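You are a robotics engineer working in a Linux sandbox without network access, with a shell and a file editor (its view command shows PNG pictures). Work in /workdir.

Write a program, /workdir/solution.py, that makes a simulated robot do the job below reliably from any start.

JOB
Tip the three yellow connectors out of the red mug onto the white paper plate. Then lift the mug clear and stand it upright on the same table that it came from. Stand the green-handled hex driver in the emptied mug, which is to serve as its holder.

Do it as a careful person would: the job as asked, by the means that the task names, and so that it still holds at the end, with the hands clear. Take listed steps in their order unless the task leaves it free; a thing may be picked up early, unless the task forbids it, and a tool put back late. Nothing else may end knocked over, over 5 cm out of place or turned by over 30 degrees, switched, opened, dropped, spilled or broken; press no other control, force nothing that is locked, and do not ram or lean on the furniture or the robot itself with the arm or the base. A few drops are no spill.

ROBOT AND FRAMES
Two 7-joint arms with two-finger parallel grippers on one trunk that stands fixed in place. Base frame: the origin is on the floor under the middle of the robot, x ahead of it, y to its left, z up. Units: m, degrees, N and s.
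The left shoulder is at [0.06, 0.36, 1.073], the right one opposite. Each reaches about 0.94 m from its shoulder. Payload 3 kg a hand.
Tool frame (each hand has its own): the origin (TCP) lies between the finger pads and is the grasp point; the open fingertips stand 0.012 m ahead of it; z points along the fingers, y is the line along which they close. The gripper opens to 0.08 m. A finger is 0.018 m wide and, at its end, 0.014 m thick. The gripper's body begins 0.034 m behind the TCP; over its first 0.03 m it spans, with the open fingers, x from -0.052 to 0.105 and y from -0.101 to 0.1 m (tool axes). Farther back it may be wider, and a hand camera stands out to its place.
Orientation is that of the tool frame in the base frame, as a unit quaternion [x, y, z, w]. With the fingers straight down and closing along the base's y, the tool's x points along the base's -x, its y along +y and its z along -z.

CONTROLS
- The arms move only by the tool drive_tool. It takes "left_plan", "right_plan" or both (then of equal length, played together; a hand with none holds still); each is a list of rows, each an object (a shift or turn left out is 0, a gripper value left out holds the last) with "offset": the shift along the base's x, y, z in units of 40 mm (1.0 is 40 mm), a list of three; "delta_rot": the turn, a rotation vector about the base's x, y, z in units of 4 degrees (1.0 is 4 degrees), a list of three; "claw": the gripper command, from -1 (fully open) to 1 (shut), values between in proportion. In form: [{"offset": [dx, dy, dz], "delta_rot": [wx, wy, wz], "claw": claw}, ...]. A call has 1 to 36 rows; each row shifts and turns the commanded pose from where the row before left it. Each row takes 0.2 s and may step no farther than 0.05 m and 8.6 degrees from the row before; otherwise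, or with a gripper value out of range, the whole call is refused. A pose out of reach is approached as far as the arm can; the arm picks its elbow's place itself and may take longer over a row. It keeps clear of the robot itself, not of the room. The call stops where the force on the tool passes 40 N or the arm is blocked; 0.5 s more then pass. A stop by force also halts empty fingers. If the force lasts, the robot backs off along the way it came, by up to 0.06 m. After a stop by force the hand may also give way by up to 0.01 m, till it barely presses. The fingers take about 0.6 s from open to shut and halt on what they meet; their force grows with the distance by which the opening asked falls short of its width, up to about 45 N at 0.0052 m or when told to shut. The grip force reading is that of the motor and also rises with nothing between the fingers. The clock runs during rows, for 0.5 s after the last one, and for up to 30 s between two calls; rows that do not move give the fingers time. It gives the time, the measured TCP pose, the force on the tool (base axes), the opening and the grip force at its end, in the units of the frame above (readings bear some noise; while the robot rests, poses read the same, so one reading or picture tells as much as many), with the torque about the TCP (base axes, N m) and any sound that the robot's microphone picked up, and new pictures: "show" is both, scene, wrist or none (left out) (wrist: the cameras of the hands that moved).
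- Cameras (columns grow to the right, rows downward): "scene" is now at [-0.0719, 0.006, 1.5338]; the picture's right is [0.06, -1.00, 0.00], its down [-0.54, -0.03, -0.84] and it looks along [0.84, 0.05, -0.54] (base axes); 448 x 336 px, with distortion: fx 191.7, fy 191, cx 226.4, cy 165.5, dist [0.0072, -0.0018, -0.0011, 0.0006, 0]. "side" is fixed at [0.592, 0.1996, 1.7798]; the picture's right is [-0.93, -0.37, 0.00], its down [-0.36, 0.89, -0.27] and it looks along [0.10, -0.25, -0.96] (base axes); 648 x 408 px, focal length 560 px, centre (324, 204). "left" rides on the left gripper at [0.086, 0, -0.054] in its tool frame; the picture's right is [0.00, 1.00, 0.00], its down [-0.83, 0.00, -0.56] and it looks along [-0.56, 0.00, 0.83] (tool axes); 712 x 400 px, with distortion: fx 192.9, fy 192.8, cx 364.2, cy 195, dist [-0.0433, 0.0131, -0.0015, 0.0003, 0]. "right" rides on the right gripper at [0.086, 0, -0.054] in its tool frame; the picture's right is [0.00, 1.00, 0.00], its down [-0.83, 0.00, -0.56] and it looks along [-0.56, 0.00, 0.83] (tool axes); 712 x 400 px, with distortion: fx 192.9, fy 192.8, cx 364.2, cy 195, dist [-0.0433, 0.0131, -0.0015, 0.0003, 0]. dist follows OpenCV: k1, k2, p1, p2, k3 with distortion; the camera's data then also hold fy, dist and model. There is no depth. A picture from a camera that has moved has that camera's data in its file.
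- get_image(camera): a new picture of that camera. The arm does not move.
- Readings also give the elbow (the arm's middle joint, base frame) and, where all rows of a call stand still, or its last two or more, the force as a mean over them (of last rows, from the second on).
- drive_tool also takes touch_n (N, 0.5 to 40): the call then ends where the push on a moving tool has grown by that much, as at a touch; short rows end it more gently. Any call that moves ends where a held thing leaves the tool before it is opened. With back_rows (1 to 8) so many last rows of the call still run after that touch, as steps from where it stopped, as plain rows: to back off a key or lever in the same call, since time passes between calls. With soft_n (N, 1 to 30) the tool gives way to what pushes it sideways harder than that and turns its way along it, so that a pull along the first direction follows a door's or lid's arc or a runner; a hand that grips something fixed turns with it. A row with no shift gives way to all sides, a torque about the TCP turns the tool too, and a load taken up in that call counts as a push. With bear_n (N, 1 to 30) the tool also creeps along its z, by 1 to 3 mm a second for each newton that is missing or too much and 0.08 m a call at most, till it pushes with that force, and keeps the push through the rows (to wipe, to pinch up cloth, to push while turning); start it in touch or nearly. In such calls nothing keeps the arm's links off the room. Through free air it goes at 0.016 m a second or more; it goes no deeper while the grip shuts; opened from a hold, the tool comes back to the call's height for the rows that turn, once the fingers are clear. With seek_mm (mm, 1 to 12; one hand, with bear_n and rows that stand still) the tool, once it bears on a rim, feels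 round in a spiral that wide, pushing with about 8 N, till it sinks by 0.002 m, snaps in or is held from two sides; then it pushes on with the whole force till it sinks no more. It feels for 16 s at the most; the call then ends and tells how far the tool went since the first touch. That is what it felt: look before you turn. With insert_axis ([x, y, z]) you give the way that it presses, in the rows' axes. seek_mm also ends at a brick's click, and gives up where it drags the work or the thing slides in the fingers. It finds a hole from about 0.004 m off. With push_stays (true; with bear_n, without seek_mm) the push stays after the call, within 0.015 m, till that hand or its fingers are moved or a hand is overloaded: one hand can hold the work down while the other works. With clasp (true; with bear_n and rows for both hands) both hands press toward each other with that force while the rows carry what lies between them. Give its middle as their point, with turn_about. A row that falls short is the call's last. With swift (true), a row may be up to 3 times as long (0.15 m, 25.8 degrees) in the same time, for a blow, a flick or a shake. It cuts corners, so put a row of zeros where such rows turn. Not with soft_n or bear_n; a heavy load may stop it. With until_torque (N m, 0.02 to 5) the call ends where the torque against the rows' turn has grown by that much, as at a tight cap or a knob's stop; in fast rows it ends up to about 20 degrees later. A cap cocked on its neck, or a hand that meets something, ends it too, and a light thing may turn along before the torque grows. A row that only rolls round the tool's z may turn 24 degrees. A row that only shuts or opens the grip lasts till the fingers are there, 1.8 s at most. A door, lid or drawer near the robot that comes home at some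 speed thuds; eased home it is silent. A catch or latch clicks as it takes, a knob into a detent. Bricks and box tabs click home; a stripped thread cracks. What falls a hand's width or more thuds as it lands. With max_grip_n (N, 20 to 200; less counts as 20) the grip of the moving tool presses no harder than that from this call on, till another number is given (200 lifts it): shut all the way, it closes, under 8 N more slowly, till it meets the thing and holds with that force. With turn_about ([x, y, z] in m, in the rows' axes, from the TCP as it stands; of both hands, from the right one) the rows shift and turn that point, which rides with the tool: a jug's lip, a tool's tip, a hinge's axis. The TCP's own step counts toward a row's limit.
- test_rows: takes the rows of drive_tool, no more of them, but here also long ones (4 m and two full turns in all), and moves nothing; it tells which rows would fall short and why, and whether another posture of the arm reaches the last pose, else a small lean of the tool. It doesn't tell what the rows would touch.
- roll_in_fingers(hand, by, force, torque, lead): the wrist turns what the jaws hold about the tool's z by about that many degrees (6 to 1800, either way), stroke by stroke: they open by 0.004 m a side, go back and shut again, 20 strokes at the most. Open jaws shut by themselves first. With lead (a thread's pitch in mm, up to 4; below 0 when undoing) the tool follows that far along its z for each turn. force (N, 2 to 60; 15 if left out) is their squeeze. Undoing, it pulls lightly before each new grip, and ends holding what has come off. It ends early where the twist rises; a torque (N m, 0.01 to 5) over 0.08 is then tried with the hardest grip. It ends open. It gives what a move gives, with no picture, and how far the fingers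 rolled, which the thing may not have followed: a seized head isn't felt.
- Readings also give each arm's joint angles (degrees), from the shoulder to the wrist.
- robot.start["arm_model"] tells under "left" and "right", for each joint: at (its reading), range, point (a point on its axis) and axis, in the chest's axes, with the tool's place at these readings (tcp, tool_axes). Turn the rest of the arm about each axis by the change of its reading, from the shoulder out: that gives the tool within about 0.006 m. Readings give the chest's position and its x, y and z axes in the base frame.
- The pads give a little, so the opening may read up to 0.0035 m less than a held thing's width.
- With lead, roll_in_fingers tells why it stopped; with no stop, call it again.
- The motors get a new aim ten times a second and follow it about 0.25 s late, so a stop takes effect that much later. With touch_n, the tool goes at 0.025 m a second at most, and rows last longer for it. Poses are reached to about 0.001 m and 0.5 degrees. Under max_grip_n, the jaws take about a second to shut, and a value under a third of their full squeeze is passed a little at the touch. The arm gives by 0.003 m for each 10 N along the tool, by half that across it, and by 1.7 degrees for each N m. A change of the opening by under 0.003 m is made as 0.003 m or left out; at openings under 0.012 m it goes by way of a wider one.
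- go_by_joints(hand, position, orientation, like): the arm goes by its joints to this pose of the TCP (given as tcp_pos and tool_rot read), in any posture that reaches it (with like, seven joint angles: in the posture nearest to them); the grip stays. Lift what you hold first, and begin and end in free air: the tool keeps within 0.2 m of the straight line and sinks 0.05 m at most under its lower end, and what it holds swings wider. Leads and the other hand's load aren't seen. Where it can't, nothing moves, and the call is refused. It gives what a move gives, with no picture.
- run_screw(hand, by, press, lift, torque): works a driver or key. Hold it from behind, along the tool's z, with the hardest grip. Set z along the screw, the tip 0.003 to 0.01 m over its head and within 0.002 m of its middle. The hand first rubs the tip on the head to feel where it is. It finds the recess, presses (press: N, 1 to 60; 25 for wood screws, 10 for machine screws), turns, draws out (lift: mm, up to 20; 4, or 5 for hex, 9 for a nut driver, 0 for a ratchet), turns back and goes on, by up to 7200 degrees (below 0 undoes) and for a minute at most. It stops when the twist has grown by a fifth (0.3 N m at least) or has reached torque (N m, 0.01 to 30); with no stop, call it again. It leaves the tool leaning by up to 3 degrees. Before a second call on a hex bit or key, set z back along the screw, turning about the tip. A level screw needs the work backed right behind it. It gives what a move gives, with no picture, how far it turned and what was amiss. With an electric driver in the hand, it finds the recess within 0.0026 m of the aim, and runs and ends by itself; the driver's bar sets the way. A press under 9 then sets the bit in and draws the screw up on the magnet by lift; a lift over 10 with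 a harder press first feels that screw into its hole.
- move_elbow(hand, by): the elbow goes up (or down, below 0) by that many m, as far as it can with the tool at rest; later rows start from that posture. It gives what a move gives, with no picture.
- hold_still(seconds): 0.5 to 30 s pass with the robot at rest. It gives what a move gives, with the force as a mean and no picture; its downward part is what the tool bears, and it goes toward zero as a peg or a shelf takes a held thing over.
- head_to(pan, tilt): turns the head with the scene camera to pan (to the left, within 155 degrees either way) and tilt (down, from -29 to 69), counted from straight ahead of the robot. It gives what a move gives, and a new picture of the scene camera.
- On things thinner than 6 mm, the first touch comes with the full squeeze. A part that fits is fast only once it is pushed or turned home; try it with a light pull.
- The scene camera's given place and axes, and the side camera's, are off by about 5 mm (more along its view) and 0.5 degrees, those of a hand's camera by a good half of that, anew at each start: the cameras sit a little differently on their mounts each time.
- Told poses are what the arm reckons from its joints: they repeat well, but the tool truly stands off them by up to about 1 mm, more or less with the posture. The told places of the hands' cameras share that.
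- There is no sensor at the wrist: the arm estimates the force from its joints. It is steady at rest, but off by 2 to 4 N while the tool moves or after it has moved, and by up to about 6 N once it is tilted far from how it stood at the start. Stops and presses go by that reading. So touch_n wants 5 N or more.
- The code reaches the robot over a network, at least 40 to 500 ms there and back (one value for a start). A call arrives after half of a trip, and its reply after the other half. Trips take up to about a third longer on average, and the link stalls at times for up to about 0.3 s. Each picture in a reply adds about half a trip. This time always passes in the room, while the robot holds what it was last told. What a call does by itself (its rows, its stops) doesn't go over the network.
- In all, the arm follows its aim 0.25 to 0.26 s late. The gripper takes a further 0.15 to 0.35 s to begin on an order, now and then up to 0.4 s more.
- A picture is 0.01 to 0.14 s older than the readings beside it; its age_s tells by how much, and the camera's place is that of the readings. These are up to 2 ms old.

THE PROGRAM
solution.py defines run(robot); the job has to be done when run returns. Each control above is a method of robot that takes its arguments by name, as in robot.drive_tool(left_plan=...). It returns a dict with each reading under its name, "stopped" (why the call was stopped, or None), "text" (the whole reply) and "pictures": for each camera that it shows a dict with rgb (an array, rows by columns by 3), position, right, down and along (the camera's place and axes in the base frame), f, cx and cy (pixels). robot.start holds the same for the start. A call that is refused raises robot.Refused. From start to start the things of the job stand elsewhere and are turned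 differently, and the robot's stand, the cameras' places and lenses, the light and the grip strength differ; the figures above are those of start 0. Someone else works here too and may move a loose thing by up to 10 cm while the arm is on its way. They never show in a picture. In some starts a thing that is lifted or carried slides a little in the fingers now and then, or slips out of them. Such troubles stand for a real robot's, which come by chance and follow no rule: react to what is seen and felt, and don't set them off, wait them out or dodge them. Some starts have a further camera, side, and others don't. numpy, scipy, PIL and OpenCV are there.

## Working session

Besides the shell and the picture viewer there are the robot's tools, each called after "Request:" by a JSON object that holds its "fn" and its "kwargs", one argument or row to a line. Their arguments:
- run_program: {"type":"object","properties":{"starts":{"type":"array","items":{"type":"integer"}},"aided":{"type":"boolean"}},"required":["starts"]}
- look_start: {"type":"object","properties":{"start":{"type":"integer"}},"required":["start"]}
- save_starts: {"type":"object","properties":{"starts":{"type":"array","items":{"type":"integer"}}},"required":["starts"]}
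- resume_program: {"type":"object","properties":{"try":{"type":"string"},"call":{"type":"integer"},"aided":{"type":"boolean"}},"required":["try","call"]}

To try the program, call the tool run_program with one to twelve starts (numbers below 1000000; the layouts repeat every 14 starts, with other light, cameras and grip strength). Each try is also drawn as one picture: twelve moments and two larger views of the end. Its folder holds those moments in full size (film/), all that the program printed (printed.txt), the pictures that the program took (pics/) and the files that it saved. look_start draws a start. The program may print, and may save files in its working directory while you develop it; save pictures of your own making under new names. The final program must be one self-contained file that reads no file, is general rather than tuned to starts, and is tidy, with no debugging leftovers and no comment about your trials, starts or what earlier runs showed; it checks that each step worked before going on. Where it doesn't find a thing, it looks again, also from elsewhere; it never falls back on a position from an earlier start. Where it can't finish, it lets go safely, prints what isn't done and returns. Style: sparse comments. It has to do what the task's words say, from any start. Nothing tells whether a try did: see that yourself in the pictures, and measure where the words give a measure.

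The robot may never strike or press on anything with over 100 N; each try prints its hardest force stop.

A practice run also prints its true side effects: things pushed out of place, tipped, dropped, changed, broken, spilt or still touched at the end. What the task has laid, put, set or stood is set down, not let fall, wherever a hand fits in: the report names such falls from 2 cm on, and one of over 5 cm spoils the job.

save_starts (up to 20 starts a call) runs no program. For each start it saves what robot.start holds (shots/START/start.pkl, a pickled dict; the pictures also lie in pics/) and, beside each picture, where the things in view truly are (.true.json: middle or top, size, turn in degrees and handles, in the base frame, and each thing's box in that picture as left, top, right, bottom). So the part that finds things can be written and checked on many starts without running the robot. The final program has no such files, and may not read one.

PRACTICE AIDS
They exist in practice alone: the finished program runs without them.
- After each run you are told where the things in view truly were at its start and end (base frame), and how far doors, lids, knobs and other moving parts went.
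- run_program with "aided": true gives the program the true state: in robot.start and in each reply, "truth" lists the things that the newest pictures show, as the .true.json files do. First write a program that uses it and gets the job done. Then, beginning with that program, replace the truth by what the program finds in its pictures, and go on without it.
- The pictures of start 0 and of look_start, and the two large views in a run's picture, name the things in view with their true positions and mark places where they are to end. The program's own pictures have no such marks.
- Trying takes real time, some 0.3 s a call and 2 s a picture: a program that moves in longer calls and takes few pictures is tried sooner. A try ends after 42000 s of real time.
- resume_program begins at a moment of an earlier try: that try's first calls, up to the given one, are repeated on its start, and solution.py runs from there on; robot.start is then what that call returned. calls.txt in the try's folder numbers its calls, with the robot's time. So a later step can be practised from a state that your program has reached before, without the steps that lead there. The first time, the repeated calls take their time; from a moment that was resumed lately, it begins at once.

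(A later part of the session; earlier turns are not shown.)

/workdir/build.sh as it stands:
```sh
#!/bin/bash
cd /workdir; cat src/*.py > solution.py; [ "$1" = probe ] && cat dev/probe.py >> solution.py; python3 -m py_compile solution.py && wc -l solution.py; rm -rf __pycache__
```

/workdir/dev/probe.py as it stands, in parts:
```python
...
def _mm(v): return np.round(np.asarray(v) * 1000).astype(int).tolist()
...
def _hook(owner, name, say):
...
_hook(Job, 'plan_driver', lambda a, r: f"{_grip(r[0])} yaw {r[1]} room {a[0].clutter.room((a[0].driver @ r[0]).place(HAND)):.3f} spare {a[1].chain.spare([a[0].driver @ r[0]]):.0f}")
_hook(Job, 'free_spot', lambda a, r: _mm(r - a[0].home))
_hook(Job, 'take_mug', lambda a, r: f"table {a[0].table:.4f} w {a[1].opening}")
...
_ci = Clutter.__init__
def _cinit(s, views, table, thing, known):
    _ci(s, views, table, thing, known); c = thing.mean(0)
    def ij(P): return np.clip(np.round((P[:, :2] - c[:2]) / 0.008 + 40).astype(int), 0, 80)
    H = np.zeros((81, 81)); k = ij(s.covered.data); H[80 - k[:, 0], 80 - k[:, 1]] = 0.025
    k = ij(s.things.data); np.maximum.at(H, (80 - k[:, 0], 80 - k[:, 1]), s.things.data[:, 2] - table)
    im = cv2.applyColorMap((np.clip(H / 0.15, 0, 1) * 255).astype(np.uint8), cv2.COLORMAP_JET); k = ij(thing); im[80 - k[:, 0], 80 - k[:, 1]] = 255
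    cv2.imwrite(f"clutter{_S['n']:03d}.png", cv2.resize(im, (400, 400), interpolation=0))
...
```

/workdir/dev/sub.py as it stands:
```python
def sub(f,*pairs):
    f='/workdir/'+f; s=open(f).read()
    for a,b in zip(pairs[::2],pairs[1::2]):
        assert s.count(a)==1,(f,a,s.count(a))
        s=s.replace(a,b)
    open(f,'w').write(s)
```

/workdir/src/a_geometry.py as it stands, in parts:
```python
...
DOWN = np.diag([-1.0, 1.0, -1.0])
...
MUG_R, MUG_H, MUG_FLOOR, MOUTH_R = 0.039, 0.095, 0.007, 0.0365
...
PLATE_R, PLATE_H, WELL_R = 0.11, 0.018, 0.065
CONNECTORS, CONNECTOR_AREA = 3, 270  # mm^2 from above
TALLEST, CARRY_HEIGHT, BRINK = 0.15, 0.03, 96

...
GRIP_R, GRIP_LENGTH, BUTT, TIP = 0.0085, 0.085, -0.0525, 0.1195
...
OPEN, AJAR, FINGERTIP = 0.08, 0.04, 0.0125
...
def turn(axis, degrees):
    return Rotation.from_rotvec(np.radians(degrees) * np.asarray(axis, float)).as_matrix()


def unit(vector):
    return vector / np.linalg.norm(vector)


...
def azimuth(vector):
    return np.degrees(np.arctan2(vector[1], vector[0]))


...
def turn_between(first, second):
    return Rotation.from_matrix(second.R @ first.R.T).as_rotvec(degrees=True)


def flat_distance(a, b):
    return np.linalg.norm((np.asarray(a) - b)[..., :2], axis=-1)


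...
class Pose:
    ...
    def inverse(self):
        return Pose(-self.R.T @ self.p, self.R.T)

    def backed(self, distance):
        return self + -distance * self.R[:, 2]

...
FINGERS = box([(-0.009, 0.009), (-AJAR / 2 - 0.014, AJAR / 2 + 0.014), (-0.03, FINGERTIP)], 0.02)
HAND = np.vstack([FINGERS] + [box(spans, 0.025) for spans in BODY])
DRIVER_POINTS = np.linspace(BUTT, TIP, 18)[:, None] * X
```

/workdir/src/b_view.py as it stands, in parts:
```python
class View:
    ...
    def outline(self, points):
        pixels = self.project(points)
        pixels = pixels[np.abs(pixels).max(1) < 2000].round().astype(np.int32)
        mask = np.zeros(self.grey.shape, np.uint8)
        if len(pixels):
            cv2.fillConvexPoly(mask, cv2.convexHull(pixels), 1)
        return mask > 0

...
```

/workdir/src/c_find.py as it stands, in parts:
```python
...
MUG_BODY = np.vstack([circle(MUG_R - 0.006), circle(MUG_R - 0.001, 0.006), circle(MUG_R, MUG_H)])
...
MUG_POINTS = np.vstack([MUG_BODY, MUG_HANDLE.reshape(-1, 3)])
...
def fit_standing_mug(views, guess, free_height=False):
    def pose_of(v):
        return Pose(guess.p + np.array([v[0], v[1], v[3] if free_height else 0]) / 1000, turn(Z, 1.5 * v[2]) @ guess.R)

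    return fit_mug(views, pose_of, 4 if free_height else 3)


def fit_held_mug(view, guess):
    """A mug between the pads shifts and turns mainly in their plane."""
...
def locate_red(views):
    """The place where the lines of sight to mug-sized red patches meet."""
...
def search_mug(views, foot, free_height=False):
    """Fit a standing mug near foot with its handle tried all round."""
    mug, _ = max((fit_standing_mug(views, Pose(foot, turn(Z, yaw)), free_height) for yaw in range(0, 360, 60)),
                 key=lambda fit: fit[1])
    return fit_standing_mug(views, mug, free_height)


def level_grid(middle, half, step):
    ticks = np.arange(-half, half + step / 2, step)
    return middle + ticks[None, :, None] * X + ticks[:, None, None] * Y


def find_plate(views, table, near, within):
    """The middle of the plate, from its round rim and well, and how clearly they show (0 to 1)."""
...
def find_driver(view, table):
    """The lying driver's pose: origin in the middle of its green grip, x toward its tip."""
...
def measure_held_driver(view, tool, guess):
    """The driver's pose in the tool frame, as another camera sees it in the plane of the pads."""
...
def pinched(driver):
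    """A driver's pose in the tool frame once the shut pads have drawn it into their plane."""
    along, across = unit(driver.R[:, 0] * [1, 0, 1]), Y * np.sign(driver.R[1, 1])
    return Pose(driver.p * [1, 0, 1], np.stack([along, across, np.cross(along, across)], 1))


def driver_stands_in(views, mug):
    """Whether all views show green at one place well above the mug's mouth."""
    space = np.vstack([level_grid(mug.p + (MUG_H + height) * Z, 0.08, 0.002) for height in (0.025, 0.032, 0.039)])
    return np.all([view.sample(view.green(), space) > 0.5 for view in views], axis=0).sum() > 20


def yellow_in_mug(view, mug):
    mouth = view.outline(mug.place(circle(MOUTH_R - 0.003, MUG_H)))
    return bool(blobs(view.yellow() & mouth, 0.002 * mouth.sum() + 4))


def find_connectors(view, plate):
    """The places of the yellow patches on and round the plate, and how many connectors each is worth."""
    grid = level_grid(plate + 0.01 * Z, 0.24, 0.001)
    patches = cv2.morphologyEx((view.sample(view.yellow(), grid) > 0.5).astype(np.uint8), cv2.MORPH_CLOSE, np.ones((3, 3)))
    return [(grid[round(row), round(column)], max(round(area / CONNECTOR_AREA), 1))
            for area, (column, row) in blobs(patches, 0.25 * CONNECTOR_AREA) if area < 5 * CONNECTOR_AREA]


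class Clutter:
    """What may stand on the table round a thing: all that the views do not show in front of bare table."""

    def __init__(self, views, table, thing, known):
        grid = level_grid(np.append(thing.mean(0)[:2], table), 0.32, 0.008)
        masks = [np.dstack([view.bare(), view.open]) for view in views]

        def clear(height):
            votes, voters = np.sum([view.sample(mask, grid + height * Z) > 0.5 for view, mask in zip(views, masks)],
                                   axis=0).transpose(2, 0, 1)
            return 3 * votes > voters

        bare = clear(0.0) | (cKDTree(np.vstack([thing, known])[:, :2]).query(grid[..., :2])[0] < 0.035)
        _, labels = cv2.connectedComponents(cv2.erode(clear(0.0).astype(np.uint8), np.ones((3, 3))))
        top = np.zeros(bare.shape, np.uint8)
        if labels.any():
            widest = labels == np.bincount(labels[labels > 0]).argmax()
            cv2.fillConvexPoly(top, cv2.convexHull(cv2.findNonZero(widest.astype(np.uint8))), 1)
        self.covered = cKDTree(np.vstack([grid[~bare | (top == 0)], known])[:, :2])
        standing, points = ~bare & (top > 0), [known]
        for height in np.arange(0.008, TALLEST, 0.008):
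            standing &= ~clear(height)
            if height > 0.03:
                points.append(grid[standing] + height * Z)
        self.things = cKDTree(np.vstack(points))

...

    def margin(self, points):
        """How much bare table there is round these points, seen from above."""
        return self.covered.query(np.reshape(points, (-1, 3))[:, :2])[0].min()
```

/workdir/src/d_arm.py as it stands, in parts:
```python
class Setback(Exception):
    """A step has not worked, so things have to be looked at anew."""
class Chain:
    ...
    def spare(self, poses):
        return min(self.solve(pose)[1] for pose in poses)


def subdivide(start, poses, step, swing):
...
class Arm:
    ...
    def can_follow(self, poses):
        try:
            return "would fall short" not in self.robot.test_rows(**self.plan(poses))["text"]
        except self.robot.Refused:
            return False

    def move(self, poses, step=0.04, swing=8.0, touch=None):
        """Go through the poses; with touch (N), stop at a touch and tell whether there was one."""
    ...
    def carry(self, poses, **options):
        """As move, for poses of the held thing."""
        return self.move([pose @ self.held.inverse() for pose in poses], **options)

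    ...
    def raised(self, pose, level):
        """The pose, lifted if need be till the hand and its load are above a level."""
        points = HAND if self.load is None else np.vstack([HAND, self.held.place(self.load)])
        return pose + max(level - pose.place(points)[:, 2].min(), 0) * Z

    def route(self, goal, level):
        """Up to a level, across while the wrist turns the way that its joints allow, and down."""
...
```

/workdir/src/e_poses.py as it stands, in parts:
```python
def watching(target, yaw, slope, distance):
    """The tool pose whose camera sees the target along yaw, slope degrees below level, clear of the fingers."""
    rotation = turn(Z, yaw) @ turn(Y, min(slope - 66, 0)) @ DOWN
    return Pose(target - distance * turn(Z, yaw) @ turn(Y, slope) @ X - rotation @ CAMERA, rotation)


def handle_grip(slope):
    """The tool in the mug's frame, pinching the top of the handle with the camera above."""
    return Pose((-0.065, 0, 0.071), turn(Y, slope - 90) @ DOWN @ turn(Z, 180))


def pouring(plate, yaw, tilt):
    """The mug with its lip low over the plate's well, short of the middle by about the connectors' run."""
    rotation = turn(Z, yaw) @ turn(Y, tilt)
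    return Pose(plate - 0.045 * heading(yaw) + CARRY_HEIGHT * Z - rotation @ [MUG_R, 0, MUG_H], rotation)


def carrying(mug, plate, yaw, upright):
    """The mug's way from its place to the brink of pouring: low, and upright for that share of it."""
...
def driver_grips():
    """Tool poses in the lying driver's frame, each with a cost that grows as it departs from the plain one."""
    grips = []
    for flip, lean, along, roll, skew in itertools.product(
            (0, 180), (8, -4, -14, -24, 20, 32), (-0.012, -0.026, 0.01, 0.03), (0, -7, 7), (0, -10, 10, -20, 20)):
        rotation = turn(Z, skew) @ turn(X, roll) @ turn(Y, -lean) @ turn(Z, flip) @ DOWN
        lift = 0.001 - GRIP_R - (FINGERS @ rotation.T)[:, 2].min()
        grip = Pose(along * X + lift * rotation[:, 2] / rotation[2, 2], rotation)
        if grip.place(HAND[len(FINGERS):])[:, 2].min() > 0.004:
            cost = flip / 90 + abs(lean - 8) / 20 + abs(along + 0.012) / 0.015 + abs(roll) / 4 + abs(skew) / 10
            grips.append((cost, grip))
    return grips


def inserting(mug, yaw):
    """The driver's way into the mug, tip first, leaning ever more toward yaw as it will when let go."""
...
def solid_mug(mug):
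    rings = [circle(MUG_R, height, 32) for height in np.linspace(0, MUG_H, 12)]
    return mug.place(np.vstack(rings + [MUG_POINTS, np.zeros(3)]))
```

View /workdir/view/s.png

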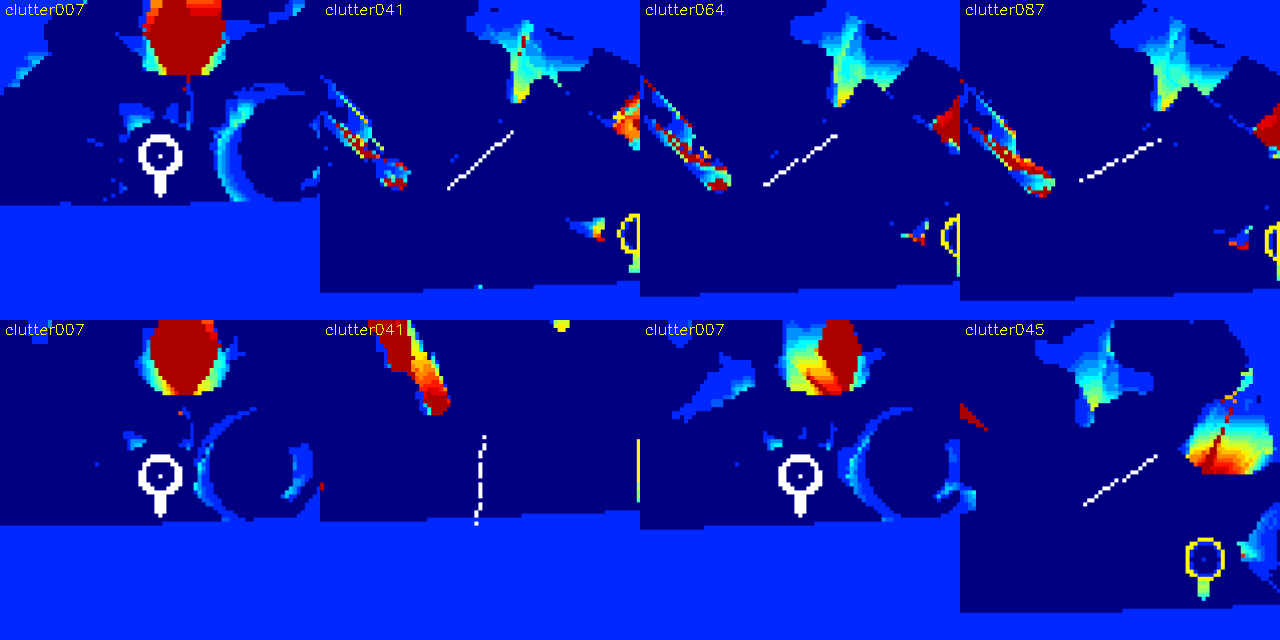

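```bash
cd /workdir; cat > src/f_job.py <<'E'


class Job:
    def __init__(self, robot):
        self.robot = robot
        self.arms = [Arm(robot, "left"), Arm(robot, "right")]
        self.table = self.mug = self.home = self.plate = self.driver = self.clutter = None
        self.way_back, self.failed_grips = [], []
        self.poured = False

    def arms_by_side(self, left_first):
        return self.arms if left_first else self.arms[::-1]

    def other(self, arm):
        return self.arms[arm is self.arms[0]]

    def travel(self, arm, goal):
        level = self.table + TALLEST if self.table else arm.pose.p[2] - FINGERTIP
        arm.move(arm.route(goal, level))

    def lookout(self, arm, x, y, yaw):
        height = self.table + 0.33 if self.table else arm.pose.p[2]
        self.travel(arm, Pose((x, arm.side * y, height), turn(Z, arm.side * yaw) @ DOWN))

    def park(self, arm):
        self.lookout(arm, 0.62, 0.3, -20)

    def let_go(self, arm):
        arm.load = arm.held = None
        arm.grip(AJAR)
        arm.move([arm.pose.backed(STANDOFF)], step=0.012)

    # Looking

    def look(self):
        return [arm.look() for arm in self.arms]

    def look_at(self, arm, target, yaw, slope, distance):
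        pose = watching(target, yaw, slope, distance)
        inward = unit((arm.chain.points[0] - pose.p) * [1, 1, 0])
        nearer = (pose + shift * inward for shift in np.arange(0, 0.3, 0.02))
        self.travel(arm, next((near for near in nearer if arm.chain.spare([near]) > 12), pose))
        return arm.look()

    def search(self, name, finder, views):
        """Look from one pair of places after another till the finder gives something."""
        found = finder(views)
        for place in ((0.5, 0.18, 0), (0.68, 0.22, -10), (0.5, 0.45, 0), (0.6, 0.5, 45)):
            if found is not None:
                return found
            for arm in self.arms:
                self.lookout(arm, *place)
            found = finder(self.look())
        if found is None:
            raise Setback(f"the {name} is not to be seen")
        return found

    def spot_mug(self, views):
        if self.mug is not None:
            mug, overlap = fit_standing_mug(views, self.mug)
            if overlap > 0.75:
                return mug
        red = locate_red(views)
        if red is None:
            return None
        foot = np.append(red[:2], self.table or red[2] - 0.04)
        mug, overlap = search_mug(views, foot, free_height=self.table is None)
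        return mug if overlap > 0.65 else None

    def spot_plate(self, views):
        near, within = (self.mug.p, 0.55) if self.plate is None else (self.plate, 0.15)
        plate, score = find_plate(views, self.table, near, within)
        return plate if score > 0.42 else None

    def spot_driver(self, views):
        found = [(np.linalg.norm(driver.p - view.eye), driver) for view in views
                 for driver in [find_driver(view, self.table)] if driver is not None]
        return min(found, key=lambda pair: pair[0])[1] if found else None

    def survey(self):
        views = self.look()
        self.mug = self.search("mug", self.spot_mug, views)
        self.table = self.mug.p[2]
        self.home = self.mug.p if self.home is None else self.home
        self.plate = self.search("plate", self.spot_plate, views)
        self.driver = self.spot_driver(views) or self.driver
        self.clutter = Clutter(views, self.table, solid_mug(self.mug))
        return views

    def clear_round_mug(self, poses):
        """Whether the hand keeps off other things; close to the mug, its outline would pass for one."""
        points = np.vstack([pose.place(HAND) for pose in poses])
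        return self.clutter.room(points[flat_distance(points, self.mug.p) > 0.14]) > 0.008

    # The mug

    def can_take_mug(self, arm, grip, way):
        reach = [(self.mug @ grip).backed(STANDOFF), self.mug @ grip]
        poses = reach + [mug @ grip for mug in way]
        return (self.clear_round_mug(reach) and arm.chain.spare(poses) > 8
                and arm.can_follow(arm.route(reach[0], self.table + TALLEST) + poses[1:]))

    def plan_pour(self):
        if abs(azimuth(self.mug.R[:, 0])) > 60:
            return None
        for arm, slope, yaw, upright in itertools.product(
                self.arms_by_side(self.plate[1] > self.mug.p[1]), (35, 45, 25), (90, 105, 75), (0.5, 0.25, 0)):
            grip, yaw = handle_grip(slope), arm.side * yaw
            if self.can_take_mug(arm, grip, carrying(self.mug, self.plate, yaw, upright) + [pouring(self.plate, yaw, 130)]):
                return arm, grip, yaw, upright
        return None

    def plan_move(self):
        """An arm and a grip with which to stand the mug on a free spot with its handle toward the robot."""
        way = subdivide(self.mug + CARRY_HEIGHT * Z, [Pose(self.free_spot()) + CARRY_HEIGHT * Z], 0.05, 20)
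        for slope, arm in itertools.product((35, 55, 70, 85), self.arms_by_side(azimuth(self.mug.R[:, 0]) > 30)):
            if self.can_take_mug(arm, handle_grip(slope), way):
                return arm, handle_grip(slope)
        raise Setback("no arm can get at the mug's handle")

    def take_mug(self, arm, grip, views):
        self.park(self.other(arm))
        arm.grip(AJAR)
        planned = self.mug
        self.travel(arm, (planned @ grip).backed(STANDOFF))
        for _ in range(3):
            view, expected = arm.look(), self.mug
            mug, overlap = fit_standing_mug([view], expected, free_height=True)
            if overlap < 0.65 or np.linalg.norm(mug.place(grip.p) - planned.place(grip.p)) > 0.03:
                raise Setback("the mug is not where it was")
            self.mug = mug
            arm.move([(mug @ grip).backed(STANDOFF)], step=0.02)
            if np.linalg.norm(mug.place(grip.p) - expected.place(grip.p)) < 0.008:
                break
        self.table = self.plate[2] = self.mug.p[2]
        self.clutter = Clutter(views + [view], self.table, solid_mug(self.mug))
        if arm.move([self.mug @ grip], step=0.01, touch=8):
            raise Setback("the fingers met something short of the handle")
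        arm.grip(0)
        if not 0.01 < arm.opening < 0.018:
            raise Setback("the fingers missed the handle")
        arm.load, arm.held = MUG_POINTS, arm.pose.inverse() @ self.mug
        self.way_back = [self.mug + CARRY_HEIGHT * Z]
        arm.carry(self.way_back, step=0.008)

    def check_hold(self, arm):
        view = arm.look()
        held, overlap = fit_held_mug(view, arm.held)
        if overlap > 0.5:
            arm.held = held
        return view

    def check_plate(self, view, mug):
        view.open[view.outline(mug.place(MUG_BODY * [1.08, 1.08, 1.02]))] = 0
        plate = self.spot_plate([view])
        if plate is None or flat_distance(plate, self.plate) > 0.04:
            raise Setback("the plate is not where it was")
        self.plate = plate

    def pour(self, arm, yaw, upright):
        for first, last in ((0, 4), (4, 7), (7, 9)):
            view = self.check_hold(arm)
            if first < 5:
                self.check_plate(view, arm.pose @ arm.held)
            self.way_back = carrying(self.mug, self.plate, yaw, upright)
            arm.carry(self.way_back[first:last], step=0.02, swing=5)
        self.check_hold(arm)
        for tilt, swing in ((102, 1.5), (111, 0.9), (120, 0.9), (128, 0.9), (115, 4), (136, 4)):
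            arm.carry([pouring(self.plate, yaw, tilt)], step=0.005, swing=swing)
            view = self.check_hold(arm)
            if tilt > 115 and not yellow_in_mug(view, arm.pose @ arm.held):
                self.poured = True
                return
        raise Setback("a connector stays in the mug")

    def free_spot(self):
        """Bare table near the mug's first place, clear of the plate, and with room to pick up the driver."""
        def cost(spot):
            crowding = 0 if self.driver is None else max(0.17 - flat_distance(spot, self.driver.p), 0)
            lacking = max(PLATE_R + MUG_R + 0.025 - flat_distance(spot, self.plate),
                          MUG_R + 0.01 - self.clutter.margin(spot), 0.075 - self.clutter.inside(spot), 0)
            return flat_distance(spot, self.home) + 1.5 * crowding + 20 * lacking

        return min(level_grid(np.append(self.home[:2], self.table), 0.12, 0.01).reshape(-1, 3), key=cost)

    def put_mug(self, arm):
        """Lift the held mug clear, bring it back upright, lower it till the table bears it, and let go."""
        mug = arm.pose @ arm.held
        reached = int(np.argmin([np.linalg.norm(pose.p - mug.p) for pose in self.way_back]))
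        if mug.tilt() > 30:
            arm.carry([mug + 0.015 * Z], step=0.008)
        for pose in self.way_back[reached::-2]:
            arm.carry([pose + 0.015 * Z], step=0.02, swing=5)
            view = self.check_hold(arm)
            if pose.tilt() < 1:
                break
        self.way_back = [arm.pose @ arm.held + -0.015 * Z]
        self.driver = self.spot_driver([view]) or self.driver
        goal = Pose(self.free_spot())
        arm.carry([goal + (CARRY_HEIGHT + 0.005) * Z], step=0.02, swing=5)
        self.check_hold(arm)
        arm.carry([goal + 0.012 * Z], step=0.008, swing=3)
        if not arm.carry([goal + -0.015 * Z], step=0.002, touch=5):
            raise Setback("the mug has not met the table")
        self.mug = goal
        self.let_go(arm)

    def check_mug(self, arm):
        """Look down into the mug that has just been let go."""
        arm.move([Pose(self.mug.p + [-0.06, 0, 0.19], arm.pose.R)])
        view = arm.look()
        self.mug = self.search("upright mug", self.spot_mug, [view])
        return view

    def empty_mug(self):
        views = self.survey()
        plan = None if self.poured else self.plan_pour()
        if plan is None:
            arm, grip = self.plan_move()
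            self.take_mug(arm, grip, views)
        else:
            arm, grip, yaw, upright = plan
            self.take_mug(arm, grip, views)
            self.pour(arm, yaw, upright)
        self.put_mug(arm)
        view = self.check_mug(arm)
        if not self.poured or yellow_in_mug(view, self.mug):
            self.poured = False
            raise Setback("the mug is not empty yet")

    def check_connectors(self):
        arm = self.arms_by_side(self.plate[1] > self.mug.p[1])[0]
        arm.grip(OPEN)
        for yaw in (0, -35, 35):
            view = self.look_at(arm, self.plate, yaw, 72, 0.25)
            self.plate = self.search("plate", self.spot_plate, [view])
            patches = find_connectors(view, self.plate)
            if sum(count for place, count in patches if flat_distance(place, self.plate) < PLATE_R) >= CONNECTORS:
                return
        raise Setback("not all connectors show on the plate")

    # The driver

    def plan_insertion(self, arm, grip):
        """The heading in which the hand can put the driver into the mug with this grip, if there is one."""
        held, mug = pinched(grip.inverse()), cKDTree(solid_mug(self.mug))
        for yaw in -arm.side * np.array([90, 75, 105, 60, 120]):
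            poses = [driver @ held.inverse() for driver in inserting(self.mug, yaw)]
            points = np.vstack([pose.place(HAND[len(FINGERS):]) for pose in poses])
            if (points[:, 2].min() > self.table + 0.025 and mug.query(points, distance_upper_bound=0.02)[0].min() > 0.012
                    and self.clear_round_mug(poses) and arm.chain.spare(poses[::2]) > 10):
                return yaw
        return None

    def grip_room(self, arm, driver, grip):
        """The room round the hand at this grip, or 0 where the arm cannot take it."""
        pose = driver @ grip
        room = self.clutter.room(pose.place(HAND))
        return room if room > 0.004 and arm.chain.spare([pose, pose + HOVER * Z]) > 5 else 0.0

    def plan_driver(self, arm):
        """A grip, and the heading for the insertion, or None where the driver has to be laid elsewhere first."""
        def cost(option):
            plainness, grip = option
            cramped = max(0.035 - self.clutter.room((self.driver @ grip).place(HAND)), 0)
            failed = sum(np.linalg.norm(turn_between(grip, other)) < 15 for other in self.failed_grips)
            return plainness + 150 * cramped + 2 * failed

        grips = [grip for _, grip in sorted(driver_grips(), key=cost) if self.grip_room(arm, self.driver, grip)]
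        direct = ((grip, self.plan_insertion(arm, grip)) for grip in grips[:60] if grip.p[0] < 0)
        for grip, yaw in itertools.chain((plan for plan in direct if plan[1] is not None), ((grip, None) for grip in grips)):
            if arm.can_follow(arm.route(self.driver @ grip + HOVER * Z, self.table + TALLEST) + [self.driver @ grip]):
                return grip, yaw
        raise Setback("the hand cannot get at the driver")

    def take_driver(self, arm, grip):
        arm.grip(AJAR)
        self.travel(arm, self.driver @ grip + HOVER * Z)
        expected, driver = self.driver, find_driver(arm.look(), self.table)
        if driver is None or flat_distance(driver.place(DRIVER_POINTS), expected.place(DRIVER_POINTS)).max() > 0.03:
            raise Setback("the driver is not where it was")
        self.driver, goal = driver, driver @ grip
        arm.move([goal + HOVER * Z])
        self.failed_grips.append(grip)
        if arm.move([goal + 0.01 * Z], step=0.02, touch=8):
            raise Setback("the hand met something above the driver")
        arm.move([goal + -0.005 * Z], step=0.002, touch=5)
        for _ in range(3):
            arm.grip(0)
            if arm.opening < 2 * GRIP_R + 0.001:
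                break
            arm.grip(arm.opening + 0.006)
        if not 0.013 < arm.opening < 2 * GRIP_R + 0.001:
            raise Setback("the fingers missed the driver")
        self.failed_grips.pop()
        arm.load, arm.held = DRIVER_POINTS, pinched(arm.pose.inverse() @ self.driver)
        inward = self.off_the_edge(arm)
        arm.move([arm.pose + 0.004 * Z, arm.pose + 0.01 * Z + inward, arm.pose + 0.03 * Z + inward], step=0.01)

    def off_the_edge(self, arm):
        """The shift that brings the driver's grip well over the table as it is lifted."""
        def cost(shift):
            cramped = self.clutter.room((arm.pose + shift).place(HAND)) < 0.015 and shift.any()
            return cramped + np.linalg.norm(shift) + 3 * max(0.08 - self.clutter.inside(self.driver.p + shift), 0)

        return min(level_grid(np.zeros(3), 0.08, 0.02).reshape(-1, 3).round(3), key=cost)

    def lay_driver(self, arm):
        """Lay the held driver down where the plainest grip will be easy."""
        plain, grip = min(driver_grips(), key=lambda option: option[0])[1], arm.held.inverse()
        places = [(np.linalg.norm(shift) + abs(yaw) / 1000, Pose(self.driver.p + shift, turn(Z, yaw) @ self.driver.R))
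                  for shift in level_grid(np.zeros(3), 0.15, 0.03).reshape(-1, 3) for yaw in range(-90, 91, 30)]
        goal = next((place for _, place in sorted(places, key=lambda pair: pair[0])
                     if self.clutter.margin(place.place(DRIVER_POINTS)) > 0.04 and self.grip_room(arm, place, grip) > 0.015
                     and self.grip_room(arm, place, plain) > 0.035 and arm.chain.spare([place @ plain]) > 20), self.driver)
        self.travel(arm, goal @ grip + 0.06 * Z)
        arm.move([goal @ grip + -0.005 * Z], step=0.004, touch=5)
        self.driver = goal
        self.let_go(arm)

    def watch_driver(self, arm):
        view = self.other(arm).look()
        held = measure_held_driver(view, arm.pose, arm.held)
        if held is None:
            raise Setback("the driver does not show in the fingers")
        arm.held = held
        return view

    def insert_driver(self, arm, yaw):
        self.travel(arm, inserting(self.mug, yaw)[0] @ arm.held.inverse())
        for _ in range(5):
            mug = self.spot_mug([self.watch_driver(arm)])
            if mug is None:
                raise Setback("the mug is not where it was")
            self.mug, way = mug, inserting(mug, yaw)
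            tip = (arm.pose @ arm.held).place(TIP * X)
            if np.linalg.norm(tip - way[1].place(TIP * X)) < 0.008:
                break
            arm.carry(way[:2] if flat_distance(tip, mug.p) > 0.02 else way[1:2], step=0.015, swing=4)
        else:
            raise Setback("the driver's tip does not stay over the mug")
        if arm.carry(way[2:3], step=0.01, swing=4, touch=8):
            raise Setback("the driver met something on its way in")
        self.watch_driver(arm)
        if not arm.carry(way[3:4], step=0.01, swing=4, touch=8):
            arm.carry([way[4] + -0.008 * Z], step=0.002, touch=5)
        if (arm.pose @ arm.held).place(TIP * X)[2] > self.table + MUG_FLOOR + 0.02:
            raise Setback("the driver has not reached the mug's floor")
        self.let_go(arm)

    def stand_driver(self):
        views = self.look()
        self.mug = self.search("upright mug", self.spot_mug, views)
        if driver_stands_in(views, self.mug):
            return
        self.driver = self.search("driver", self.spot_driver, views)
        arm, helper = self.arms_by_side(self.driver.p[1] > self.mug.p[1] - 0.05)
        for _ in range(3):
            arm.grip(OPEN)
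            bearing = azimuth(self.driver.p - arm.chain.points[0])
            close = [self.look_at(arm, self.driver.p, bearing + yaw * arm.side, 62, 0.3) for yaw in (40, -40)]
            self.driver = self.search("driver", self.spot_driver, close)
            self.clutter = Clutter(views + close, self.table, self.driver.place(DRIVER_POINTS), solid_mug(self.mug))
            grip, yaw = self.plan_driver(arm)
            if yaw is not None:
                break
            self.take_driver(arm, grip)
            self.lay_driver(arm)
        else:
            raise Setback("the driver does not come to lie within an easy grip")
        self.travel(helper, watching(self.mug.p + 0.17 * Z, yaw + 110 * arm.side, 25, 0.34))
        self.take_driver(arm, grip)
        self.insert_driver(arm, yaw)
        arm.move([arm.raised(arm.pose, self.table + 0.2)])
        arm.grip(OPEN)
        views = [self.look_at(arm, self.mug.p + MUG_H * Z, -60 * arm.side, 55, 0.3), helper.look()]
        self.mug = self.search("upright mug", self.spot_mug, views)
        if not driver_stands_in(views, self.mug):
            raise Setback("the driver does not stand in the mug")

    # Running

    def clear_hands(self):
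        for arm in self.arms:
            if arm.load is MUG_POINTS:
                self.put_mug(arm)
            elif arm.load is DRIVER_POINTS:
                self.lay_driver(arm)
            elif self.table and arm.pose.place(HAND)[:, 2].min() < self.table + MUG_H:
                if arm.opening > 0.005:
                    arm.grip(max(arm.opening, AJAR))
                arm.move([arm.pose.backed(0.06)], step=0.012)
        for arm in self.arms:
            self.park(arm)
            arm.grip(OPEN)

    def attempt(self, step, tries):
        for _ in range(tries):
            try:
                step()
                return True
            except (Setback, self.robot.Refused) as why:
                print(f"Setback: {why}")
            if step != self.clear_hands:
                self.attempt(self.clear_hands, 3)
        return False


def run(robot):
    job = Job(robot)
    if not job.attempt(job.empty_mug, 8):
        print("Not done: emptying the mug and standing it down, and standing the driver in it.")
        return
    if not job.attempt(job.check_connectors, 1):
        print("Not done: getting all three connectors onto the plate.")
    if not job.attempt(job.stand_driver, 10):
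        print("Not done: standing the driver in the mug.")
E
cd dev; python3 - <<'E'
from sub import sub
sub('src/a_geometry.py','TALLEST, CARRY_HEIGHT, BRINK = 0.15, 0.03, 96','TALLEST, CARRY_HEIGHT, STANDOFF, HOVER, BRINK = 0.15, 0.03, 0.075, 0.11, 94')
sub('src/c_find.py','def __init__(self, views, table, thing, known):','def __init__(self, views, table, thing, known=np.zeros((0, 3))):',
'''        self.covered = cKDTree(np.vstack([grid[~bare | (top == 0)], known])[:, :2])
''','''        top[[0, -1]] = 0
        self.beyond = cKDTree(grid[top == 0][:, :2])
        self.covered = cKDTree(np.vstack([grid[~bare | (top == 0)], known])[:, :2])
''','''    def margin(self''','''    def inside(self, point):
        return self.beyond.query(point[:2])[0]

    def margin(self''')
sub('src/e_poses.py','(0, 180), (8, -4, -14, -24, 20, 32)','(0, 180), (0, 10, -10, -18, -26, 20, 32)','abs(lean - 8) / 20','abs(lean) / 20','lift = 0.001 - GRIP_R','lift = -GRIP_R')
sub('dev/probe.py','def _cinit(s, views, table, thing, known):\n    _ci(s, views, table, thing, known)','def _cinit(s, views, table, thing, *k):\n    _ci(s, views, table, thing, *k)',
"_hook(Job, 'free_spot'","_hook(Job, 'off_the_edge', lambda a, r: _mm(r))\n_hook(None, 'fit_standing_mug', lambda a, r: f'ov {r[1]:.2f}')\n_hook(Job, 'free_spot'")
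E
cd ..; ./build.sh probe
```

```text
1138 solution.py
```

Request:
{"fn": "run_program", "kwargs": {
  "starts": [100,101,102,103,104,105,106,107]
}}

```text
start 100: the program ran to its end; ended at 151 s after 79 calls; force stops 0; side effects: none; picture: runs/011_start100/film.png
truly, at the start (base frame, m): mug middle [0.642, 0.02, 0.787], turned 180.0 degrees; paper plate middle [0.676, -0.209, 0.749], turned 0.0 degrees; power connector middle [0.646, 0.012, 0.751], turned 0.0 degrees; power connector middle [0.674, 0.012, 0.751], turned 0.0 degrees; second window-side table top top [0.925, 0.363, 0.74], turned -88.0 degrees; hex driver middle [0.818, 0.191, 0.748], turned 125.0 degrees
truly, at the end (base frame, m): mug middle [0.641, 0.018, 0.787], turned -178.0 degrees; paper plate middle [0.676, -0.209, 0.749], turned 0.0 degrees; power connector middle [0.698, -0.234, 0.749], turned 116.0 degrees; power connector middle [0.673, -0.184, 0.749], turned 112.0 degrees; power connector middle [0.657, -0.218, 0.749], turned -35.0 degrees; second window-side table top top [0.925, 0.363, 0.74], turned -88.0 degrees; hex driver middle [0.66, 0.004, 0.82], turned 89.0 degrees; tool pouch middle [0.887, -0.027, 0.791], turned 90.0 degrees

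start 101: the program ran to its end; ended at 128 s after 80 calls; force stops 0; side effects: none; picture: runs/011_start101/film.png
truly, at the start (base frame, m): mug middle [0.642, 0.07, 0.787], turned 180.0 degrees; paper plate middle [0.664, -0.185, 0.749], turned 85.0 degrees; power connector middle [0.674, 0.062, 0.751], turned 0.0 degrees; second window-side table top top [0.925, 0.413, 0.74], turned -88.0 degrees; hex driver middle [0.813, 0.389, 0.748], turned 129.0 degrees; slim can middle [0.782, 0.566, 0.807], turned 55.0 degrees; tool pouch middle [0.887, 0.023, 0.791], turned 90.0 degrees
truly, at the end (base frame, m): mug middle [0.642, 0.072, 0.787], turned -179.0 degrees; paper plate middle [0.664, -0.185, 0.749], turned 85.0 degrees; power connector middle [0.673, -0.189, 0.749], turned 80.0 degrees; power connector middle [0.654, -0.186, 0.749], turned 73.0 degrees; power connector middle [0.633, -0.239, 0.749], turned 46.0 degrees; second window-side table top top [0.925, 0.413, 0.74], turned -88.0 degrees; hex driver middle [0.661, 0.057, 0.82], turned 91.0 degrees; tool pouch middle [0.887, 0.023, 0.791], turned 90.0 degrees

start 102: the program ran to its end; ended at 122 s after 78 calls; force stops 0; side effects: none; picture: runs/011_start102/film.png
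truly, at the start (base frame, m): mug middle [0.642, 0.02, 0.787], turned 180.0 degrees; paper plate middle [0.669, -0.264, 0.749], turned 69.0 degrees; power connector middle [0.646, 0.012, 0.751], turned 0.0 degrees; power connector middle [0.674, 0.012, 0.751], turned 0.0 degrees; power connector middle [0.66, 0.035, 0.751], turned 0.0 degrees; second window-side table top top [0.925, 0.363, 0.74], turned -88.0 degrees; hex driver middle [0.659, 0.316, 0.748], turned -4.0 degrees
truly, at the end (base frame, m): mug middle [0.642, 0.019, 0.787], turned -179.0 degrees; paper plate middle [0.669, -0.264, 0.749], turned 69.0 degrees; power connector middle [0.654, -0.289, 0.753], turned -100.0 degrees; power connector middle [0.69, -0.292, 0.749], turned -128.0 degrees; power connector middle [0.657, -0.246, 0.749], turned -13.0 degrees; second window-side table top top [0.925, 0.363, 0.74], turned -88.0 degrees; hex driver middle [0.66, 0.004, 0.82], turned 90.0 degrees; tool pouch middle [0.887, -0.027, 0.791], turned 90.0 degrees

start 103: the program ran to its end; ended at 120 s after 78 calls; force stops 0; side effects: none; picture: runs/011_start103/film.png
truly, at the start (base frame, m): mug middle [0.642, -0.03, 0.787], turned 180.0 degrees; paper plate middle [0.669, -0.229, 0.749], turned 95.0 degrees; power connector middle [0.646, -0.038, 0.751], turned 0.0 degrees; power connector middle [0.674, -0.038, 0.751], turned 0.0 degrees; power connector middle [0.66, -0.015, 0.751], turned 0.0 degrees; second window-side table top top [0.925, 0.313, 0.74], turned -88.0 degrees; hex driver middle [0.621, 0.374, 0.748], turned -4.0 degrees; slim can middle [0.782, 0.466, 0.807], turned 55.0 degrees
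truly, at the end (base frame, m): mug middle [0.64, -0.031, 0.787], turned 180.0 degrees; paper plate middle [0.669, -0.229, 0.749], turned 95.0 degrees; power connector middle [0.684, -0.228, 0.749], turned 89.0 degrees; power connector middle [0.66, -0.236, 0.749], turned 113.0 degrees; power connector middle [0.671, -0.29, 0.749], turned 128.0 degrees; second window-side table top top [0.925, 0.313, 0.74], turned -88.0 degrees; hex driver middle [0.659, -0.046, 0.82], turned 88.0 degrees; tool pouch middle [0.887, -0.077, 0.791], turned 90.0 degrees

start 104: the program ran to its end; ended at 126 s after 78 calls; force stops 0; side effects: none; picture: runs/011_start104/film.png
truly, at the start (base frame, m): mug middle [0.642, 0.02, 0.787], turned 180.0 degrees; paper plate middle [0.685, -0.198, 0.749], turned 99.0 degrees; power connector middle [0.646, 0.012, 0.751], turned 0.0 degrees; power connector middle [0.674, 0.012, 0.751], turned 0.0 degrees; power connector middle [0.66, 0.035, 0.751], turned 0.0 degrees; second window-side table top top [0.925, 0.363, 0.74], turned -88.0 degrees; hex driver middle [0.608, 0.324, 0.748], turned -62.0 degrees
truly, at the end (base frame, m): mug middle [0.644, 0.021, 0.787], turned -177.0 degrees; paper plate middle [0.685, -0.198, 0.749], turned 99.0 degrees; power connector middle [0.668, -0.206, 0.749], turned 58.0 degrees; power connector middle [0.702, -0.224, 0.749], turned 143.0 degrees; power connector middle [0.683, -0.184, 0.749], turned -6.0 degrees; second window-side table top top [0.925, 0.363, 0.74], turned -88.0 degrees; hex driver middle [0.664, 0.007, 0.82], turned 89.0 degrees; tool pouch middle [0.887, -0.027, 0.791], turned 90.0 degrees

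start 105: the program ran to its end; ended at 175 s after 99 calls; force stops 0; side effects: none; picture: runs/011_start105/film.png
truly, at the start (base frame, m): mug middle [0.642, 0.02, 0.787], turned 180.0 degrees; paper plate middle [0.68, -0.243, 0.749], turned -83.0 degrees; power connector middle [0.646, 0.012, 0.751], turned 0.0 degrees; power connector middle [0.674, 0.012, 0.751], turned 0.0 degrees; power connector middle [0.66, 0.035, 0.751], turned 0.0 degrees; second window-side table top top [0.925, 0.363, 0.74], turned -88.0 degrees; hex driver middle [0.754, 0.215, 0.748], turned -124.0 degrees
truly, at the end (base frame, m): mug middle [0.64, 0.02, 0.787], turned -179.0 degrees; paper plate middle [0.68, -0.243, 0.749], turned -83.0 degrees; power connector middle [0.666, -0.261, 0.749], turned 38.0 degrees; power connector middle [0.696, -0.256, 0.749], turned 41.0 degrees; power connector middle [0.664, -0.236, 0.749], turned 82.0 degrees; second window-side table top top [0.925, 0.363, 0.74], turned -88.0 degrees; hex driver middle [0.658, 0.006, 0.82], turned 91.0 degrees; tool pouch middle [0.887, -0.027, 0.791], turned 90.0 degrees
Setback: the fingers missed the driver

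start 106: the program ran to its end; ended at 126 s after 78 calls; force stops 0; side effects: none; picture: runs/011_start106/film.png
truly, at the start (base frame, m): mug middle [0.642, 0.02, 0.787], turned 180.0 degrees; paper plate middle [0.674, -0.313, 0.749], turned 176.0 degrees; power connector middle [0.646, 0.012, 0.751], turned 0.0 degrees; power connector middle [0.674, 0.012, 0.751], turned 0.0 degrees; power connector middle [0.66, 0.035, 0.751], turned 0.0 degrees; second window-side table top top [0.925, 0.363, 0.74], turned -88.0 degrees; hex driver middle [0.751, 0.114, 0.748], turned -91.0 degrees
truly, at the end (base frame, m): mug middle [0.633, 0.01, 0.787], turned -179.0 degrees; paper plate middle [0.674, -0.313, 0.749], turned 176.0 degrees; power connector middle [0.701, -0.336, 0.749], turned 78.0 degrees; power connector middle [0.67, -0.32, 0.749], turned 157.0 degrees; power connector middle [0.639, -0.3, 0.749], turned 73.0 degrees; second window-side table top top [0.925, 0.363, 0.74], turned -88.0 degrees; hex driver middle [0.652, -0.005, 0.82], turned 87.0 degrees; tool pouch middle [0.887, -0.027, 0.791], turned 90.0 degrees

start 107: the program ran to its end; ended at 205 s after 99 calls; force stops 0; side effects: none; picture: runs/011_start107/film.png
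truly, at the start (base frame, m): mug middle [0.642, 0.07, 0.787], turned 180.0 degrees; paper plate middle [0.662, -0.206, 0.749], turned 4.0 degrees; power connector middle [0.646, 0.062, 0.751], turned 0.0 degrees; power connector middle [0.674, 0.062, 0.751], turned 0.0 degrees; second window-side table top top [0.925, 0.413, 0.74], turned -88.0 degrees; hex driver middle [0.79, 0.397, 0.748], turned 42.0 degrees; slim can middle [0.782, 0.566, 0.807], turned 55.0 degrees
truly, at the end (base frame, m): mug middle [0.643, 0.068, 0.787], turned -179.0 degrees; paper plate middle [0.662, -0.206, 0.749], turned 4.0 degrees; power connector middle [0.68, -0.197, 0.749], turned 81.0 degrees; power connector middle [0.647, -0.206, 0.749], turned 38.0 degrees; power connector middle [0.646, -0.226, 0.749], turned 158.0 degrees; second window-side table top top [0.925, 0.413, 0.74], turned -88.0 degrees; hex driver middle [0.662, 0.053, 0.82], turned 90.0 degrees; tool pouch middle [0.887, 0.023, 0.791], turned 90.0 degrees
Setback: the fingers missed the driver
```

```bash
cd /workdir; for s in 105 107; do grep -A12 -m1 "check_connectors done" runs/011_start$s/log.txt >/dev/null; grep "spot_driver\|plan_driver\|take_driver\|STOP\|off_the" runs/011_start$s/log.txt | cut -c1-170; done; grep -h "tcp in mug" runs/011_start105/log.txt | cut -c1-120 | tail -3; ls runs/011_start105/pics/*.png | sed -n '22,36p' | xargs -n1 basename | tr '\n' ' '; sed -n '45,62p' runs/011_start105/calls.txt | tr '\n' ';'
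```

```text
0s c2 spot_driver [770, 238, 749] yaw -124 tilt -0 
52s c31 spot_driver None 
59s c35   STOP stopped in row 8 (right hand): the force on the tool changed by as much as was asked; the commanded 
77s c48 spot_driver [772, 240, 747] yaw -122 tilt -0 
86s c53 spot_driver [771, 239, 747] yaw -123 tilt -0 
86s c54 plan_driver p [-13, 0, 5] z [ 0.17  0.   -0.98] x [-0.98  0.   -0.17] yaw -90 room 0.004 spare 39 (1.2)
103s c61   STOP stopped in row 7 (left hand): the force on the tool changed by as much as was asked; the commanded p
105s c62 take_driver SETBACK the fingers missed the driver
116s c69 spot_driver [762, 154, 747] yaw -123 tilt -0 
124s c74 spot_driver [759, 153, 747] yaw -122 tilt -0 
124s c75 plan_driver p [-11, 0, 5] z [-0.17  0.   -0.98] x [-0.98  0.    0.17] yaw -90 room 0.028 spare 42 (1.8)
142s c82   STOP stopped in row 7 (left hand): the force on the tool changed by as much as was asked; the commanded p
144s c83 off_the_edge [0, 0, 0] 
145s c84 take_driver w 0.0165 [757, 154, 776] yaw -123 tilt -0 
163s c92   STOP stopped in row 6 (left hand): the force on the tool changed by as much as was asked; the commanded p
0s c2 spot_driver [763, 375, 747] yaw 41 tilt -0 
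62s c31 spot_driver None 
71s c35   STOP stopped in row 8 (right hand): the force on the tool changed by as much as was asked; the commanded 
92s c48 spot_driver [763, 377, 746] yaw 44 tilt -0 
104s c53 spot_driver [765, 375, 746] yaw 42 tilt -0 
104s c54 plan_driver p [-12, 0, 4] z [ 0.  0. -1.] x [-1.  0.  0.] yaw -90 room 0.060 spare 47 (1.8)
125s c61   STOP stopped in row 7 (left hand): the force on the tool changed by as much as was asked; the commanded p
127s c62 take_driver SETBACK the fingers missed the driver
139s c69 spot_driver [770, 277, 746] yaw 44 tilt -0 
149s c74 spot_driver [772, 276, 746] yaw 44 tilt -0 
149s c75 plan_driver p [-28, 0, 6] z [ 0.34  0.   -0.94] x [-0.94  0.   -0.34] yaw -90 room 0.039 spare 34 (1.8)
171s c82   STOP stopped in row 6 (left hand): the force on the tool changed by as much as was asked; the commanded p
172s c83 off_the_edge [0, 0, 0] 
174s c84 take_driver w 0.0163 [773, 277, 776] yaw 43 tilt -0 
191s c92   STOP stopped in row 8 (left hand): the force on the tool changed by as much as was asked; the commanded p
48s c29 fit_held_mug ov 0.66 tcp in mug [-66, -2, 76] [662, -119, 802] yaw -70 tilt 44 
52s c31 fit_held_mug ov 0.83 tcp in mug [-63, -1, 71] [672, -81, 784] yaw -43 tilt 5 
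55s c33 fit_held_mug ov 0.82 tcp in mug [-64, -1, 72] [659, 18, 773] yaw -0 tilt 0 
057_right.png 058_left.png 060_right.png 063_left.png 066_left.png 072_left.png 085_left.png 086_right.png 090_left.png 093_left.png 099_left.png 108_right.png 110_right.png 112_right.png 122_left.png 45 76.8 s drive_tool;46 77.0 s get_image;47 77.4 s get_image;48 77.8 s get_image;49 79.0 s drive_tool;50 81.7 s drive_tool;51 81.9 s get_image;52 85.5 s drive_tool;53 85.7 s get_image;54 87.5 s test_rows;55 90.6 s drive_tool;56 91.9 s drive_tool;57 95.3 s drive_tool;58 95.5 s get_image;59 96.5 s drive_tool;60 101.2 s drive_tool;61 103.3 s drive_tool;62 104.6 s drive_tool;
```

```bash
cd /workdir; ls; cat build.sh; wc -l src/*.py; ls runs | tail -20
```

```text
build.sh
dev
pics
runs
shots
solution.py
src
start0
view
#!/bin/bash
cd /workdir; cat src/*.py > solution.py; [ "$1" = probe ] && cat dev/probe.py >> solution.py; python3 -m py_compile solution.py && wc -l solution.py; rm -rf __pycache__
   96 src/a_geometry.py
   98 src/b_view.py
  269 src/c_find.py
  123 src/d_arm.py
   59 src/e_poses.py
  417 src/f_job.py
 1062 total
006_start17
006_start2
006_start3
006_start6
006_start9
008_start2
009_start12
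009_start2
010_start12
010_start2
010_start3
010_start5
011_start100
011_start101
011_start102
011_start103
011_start104
011_start105
011_start106
011_start107
```

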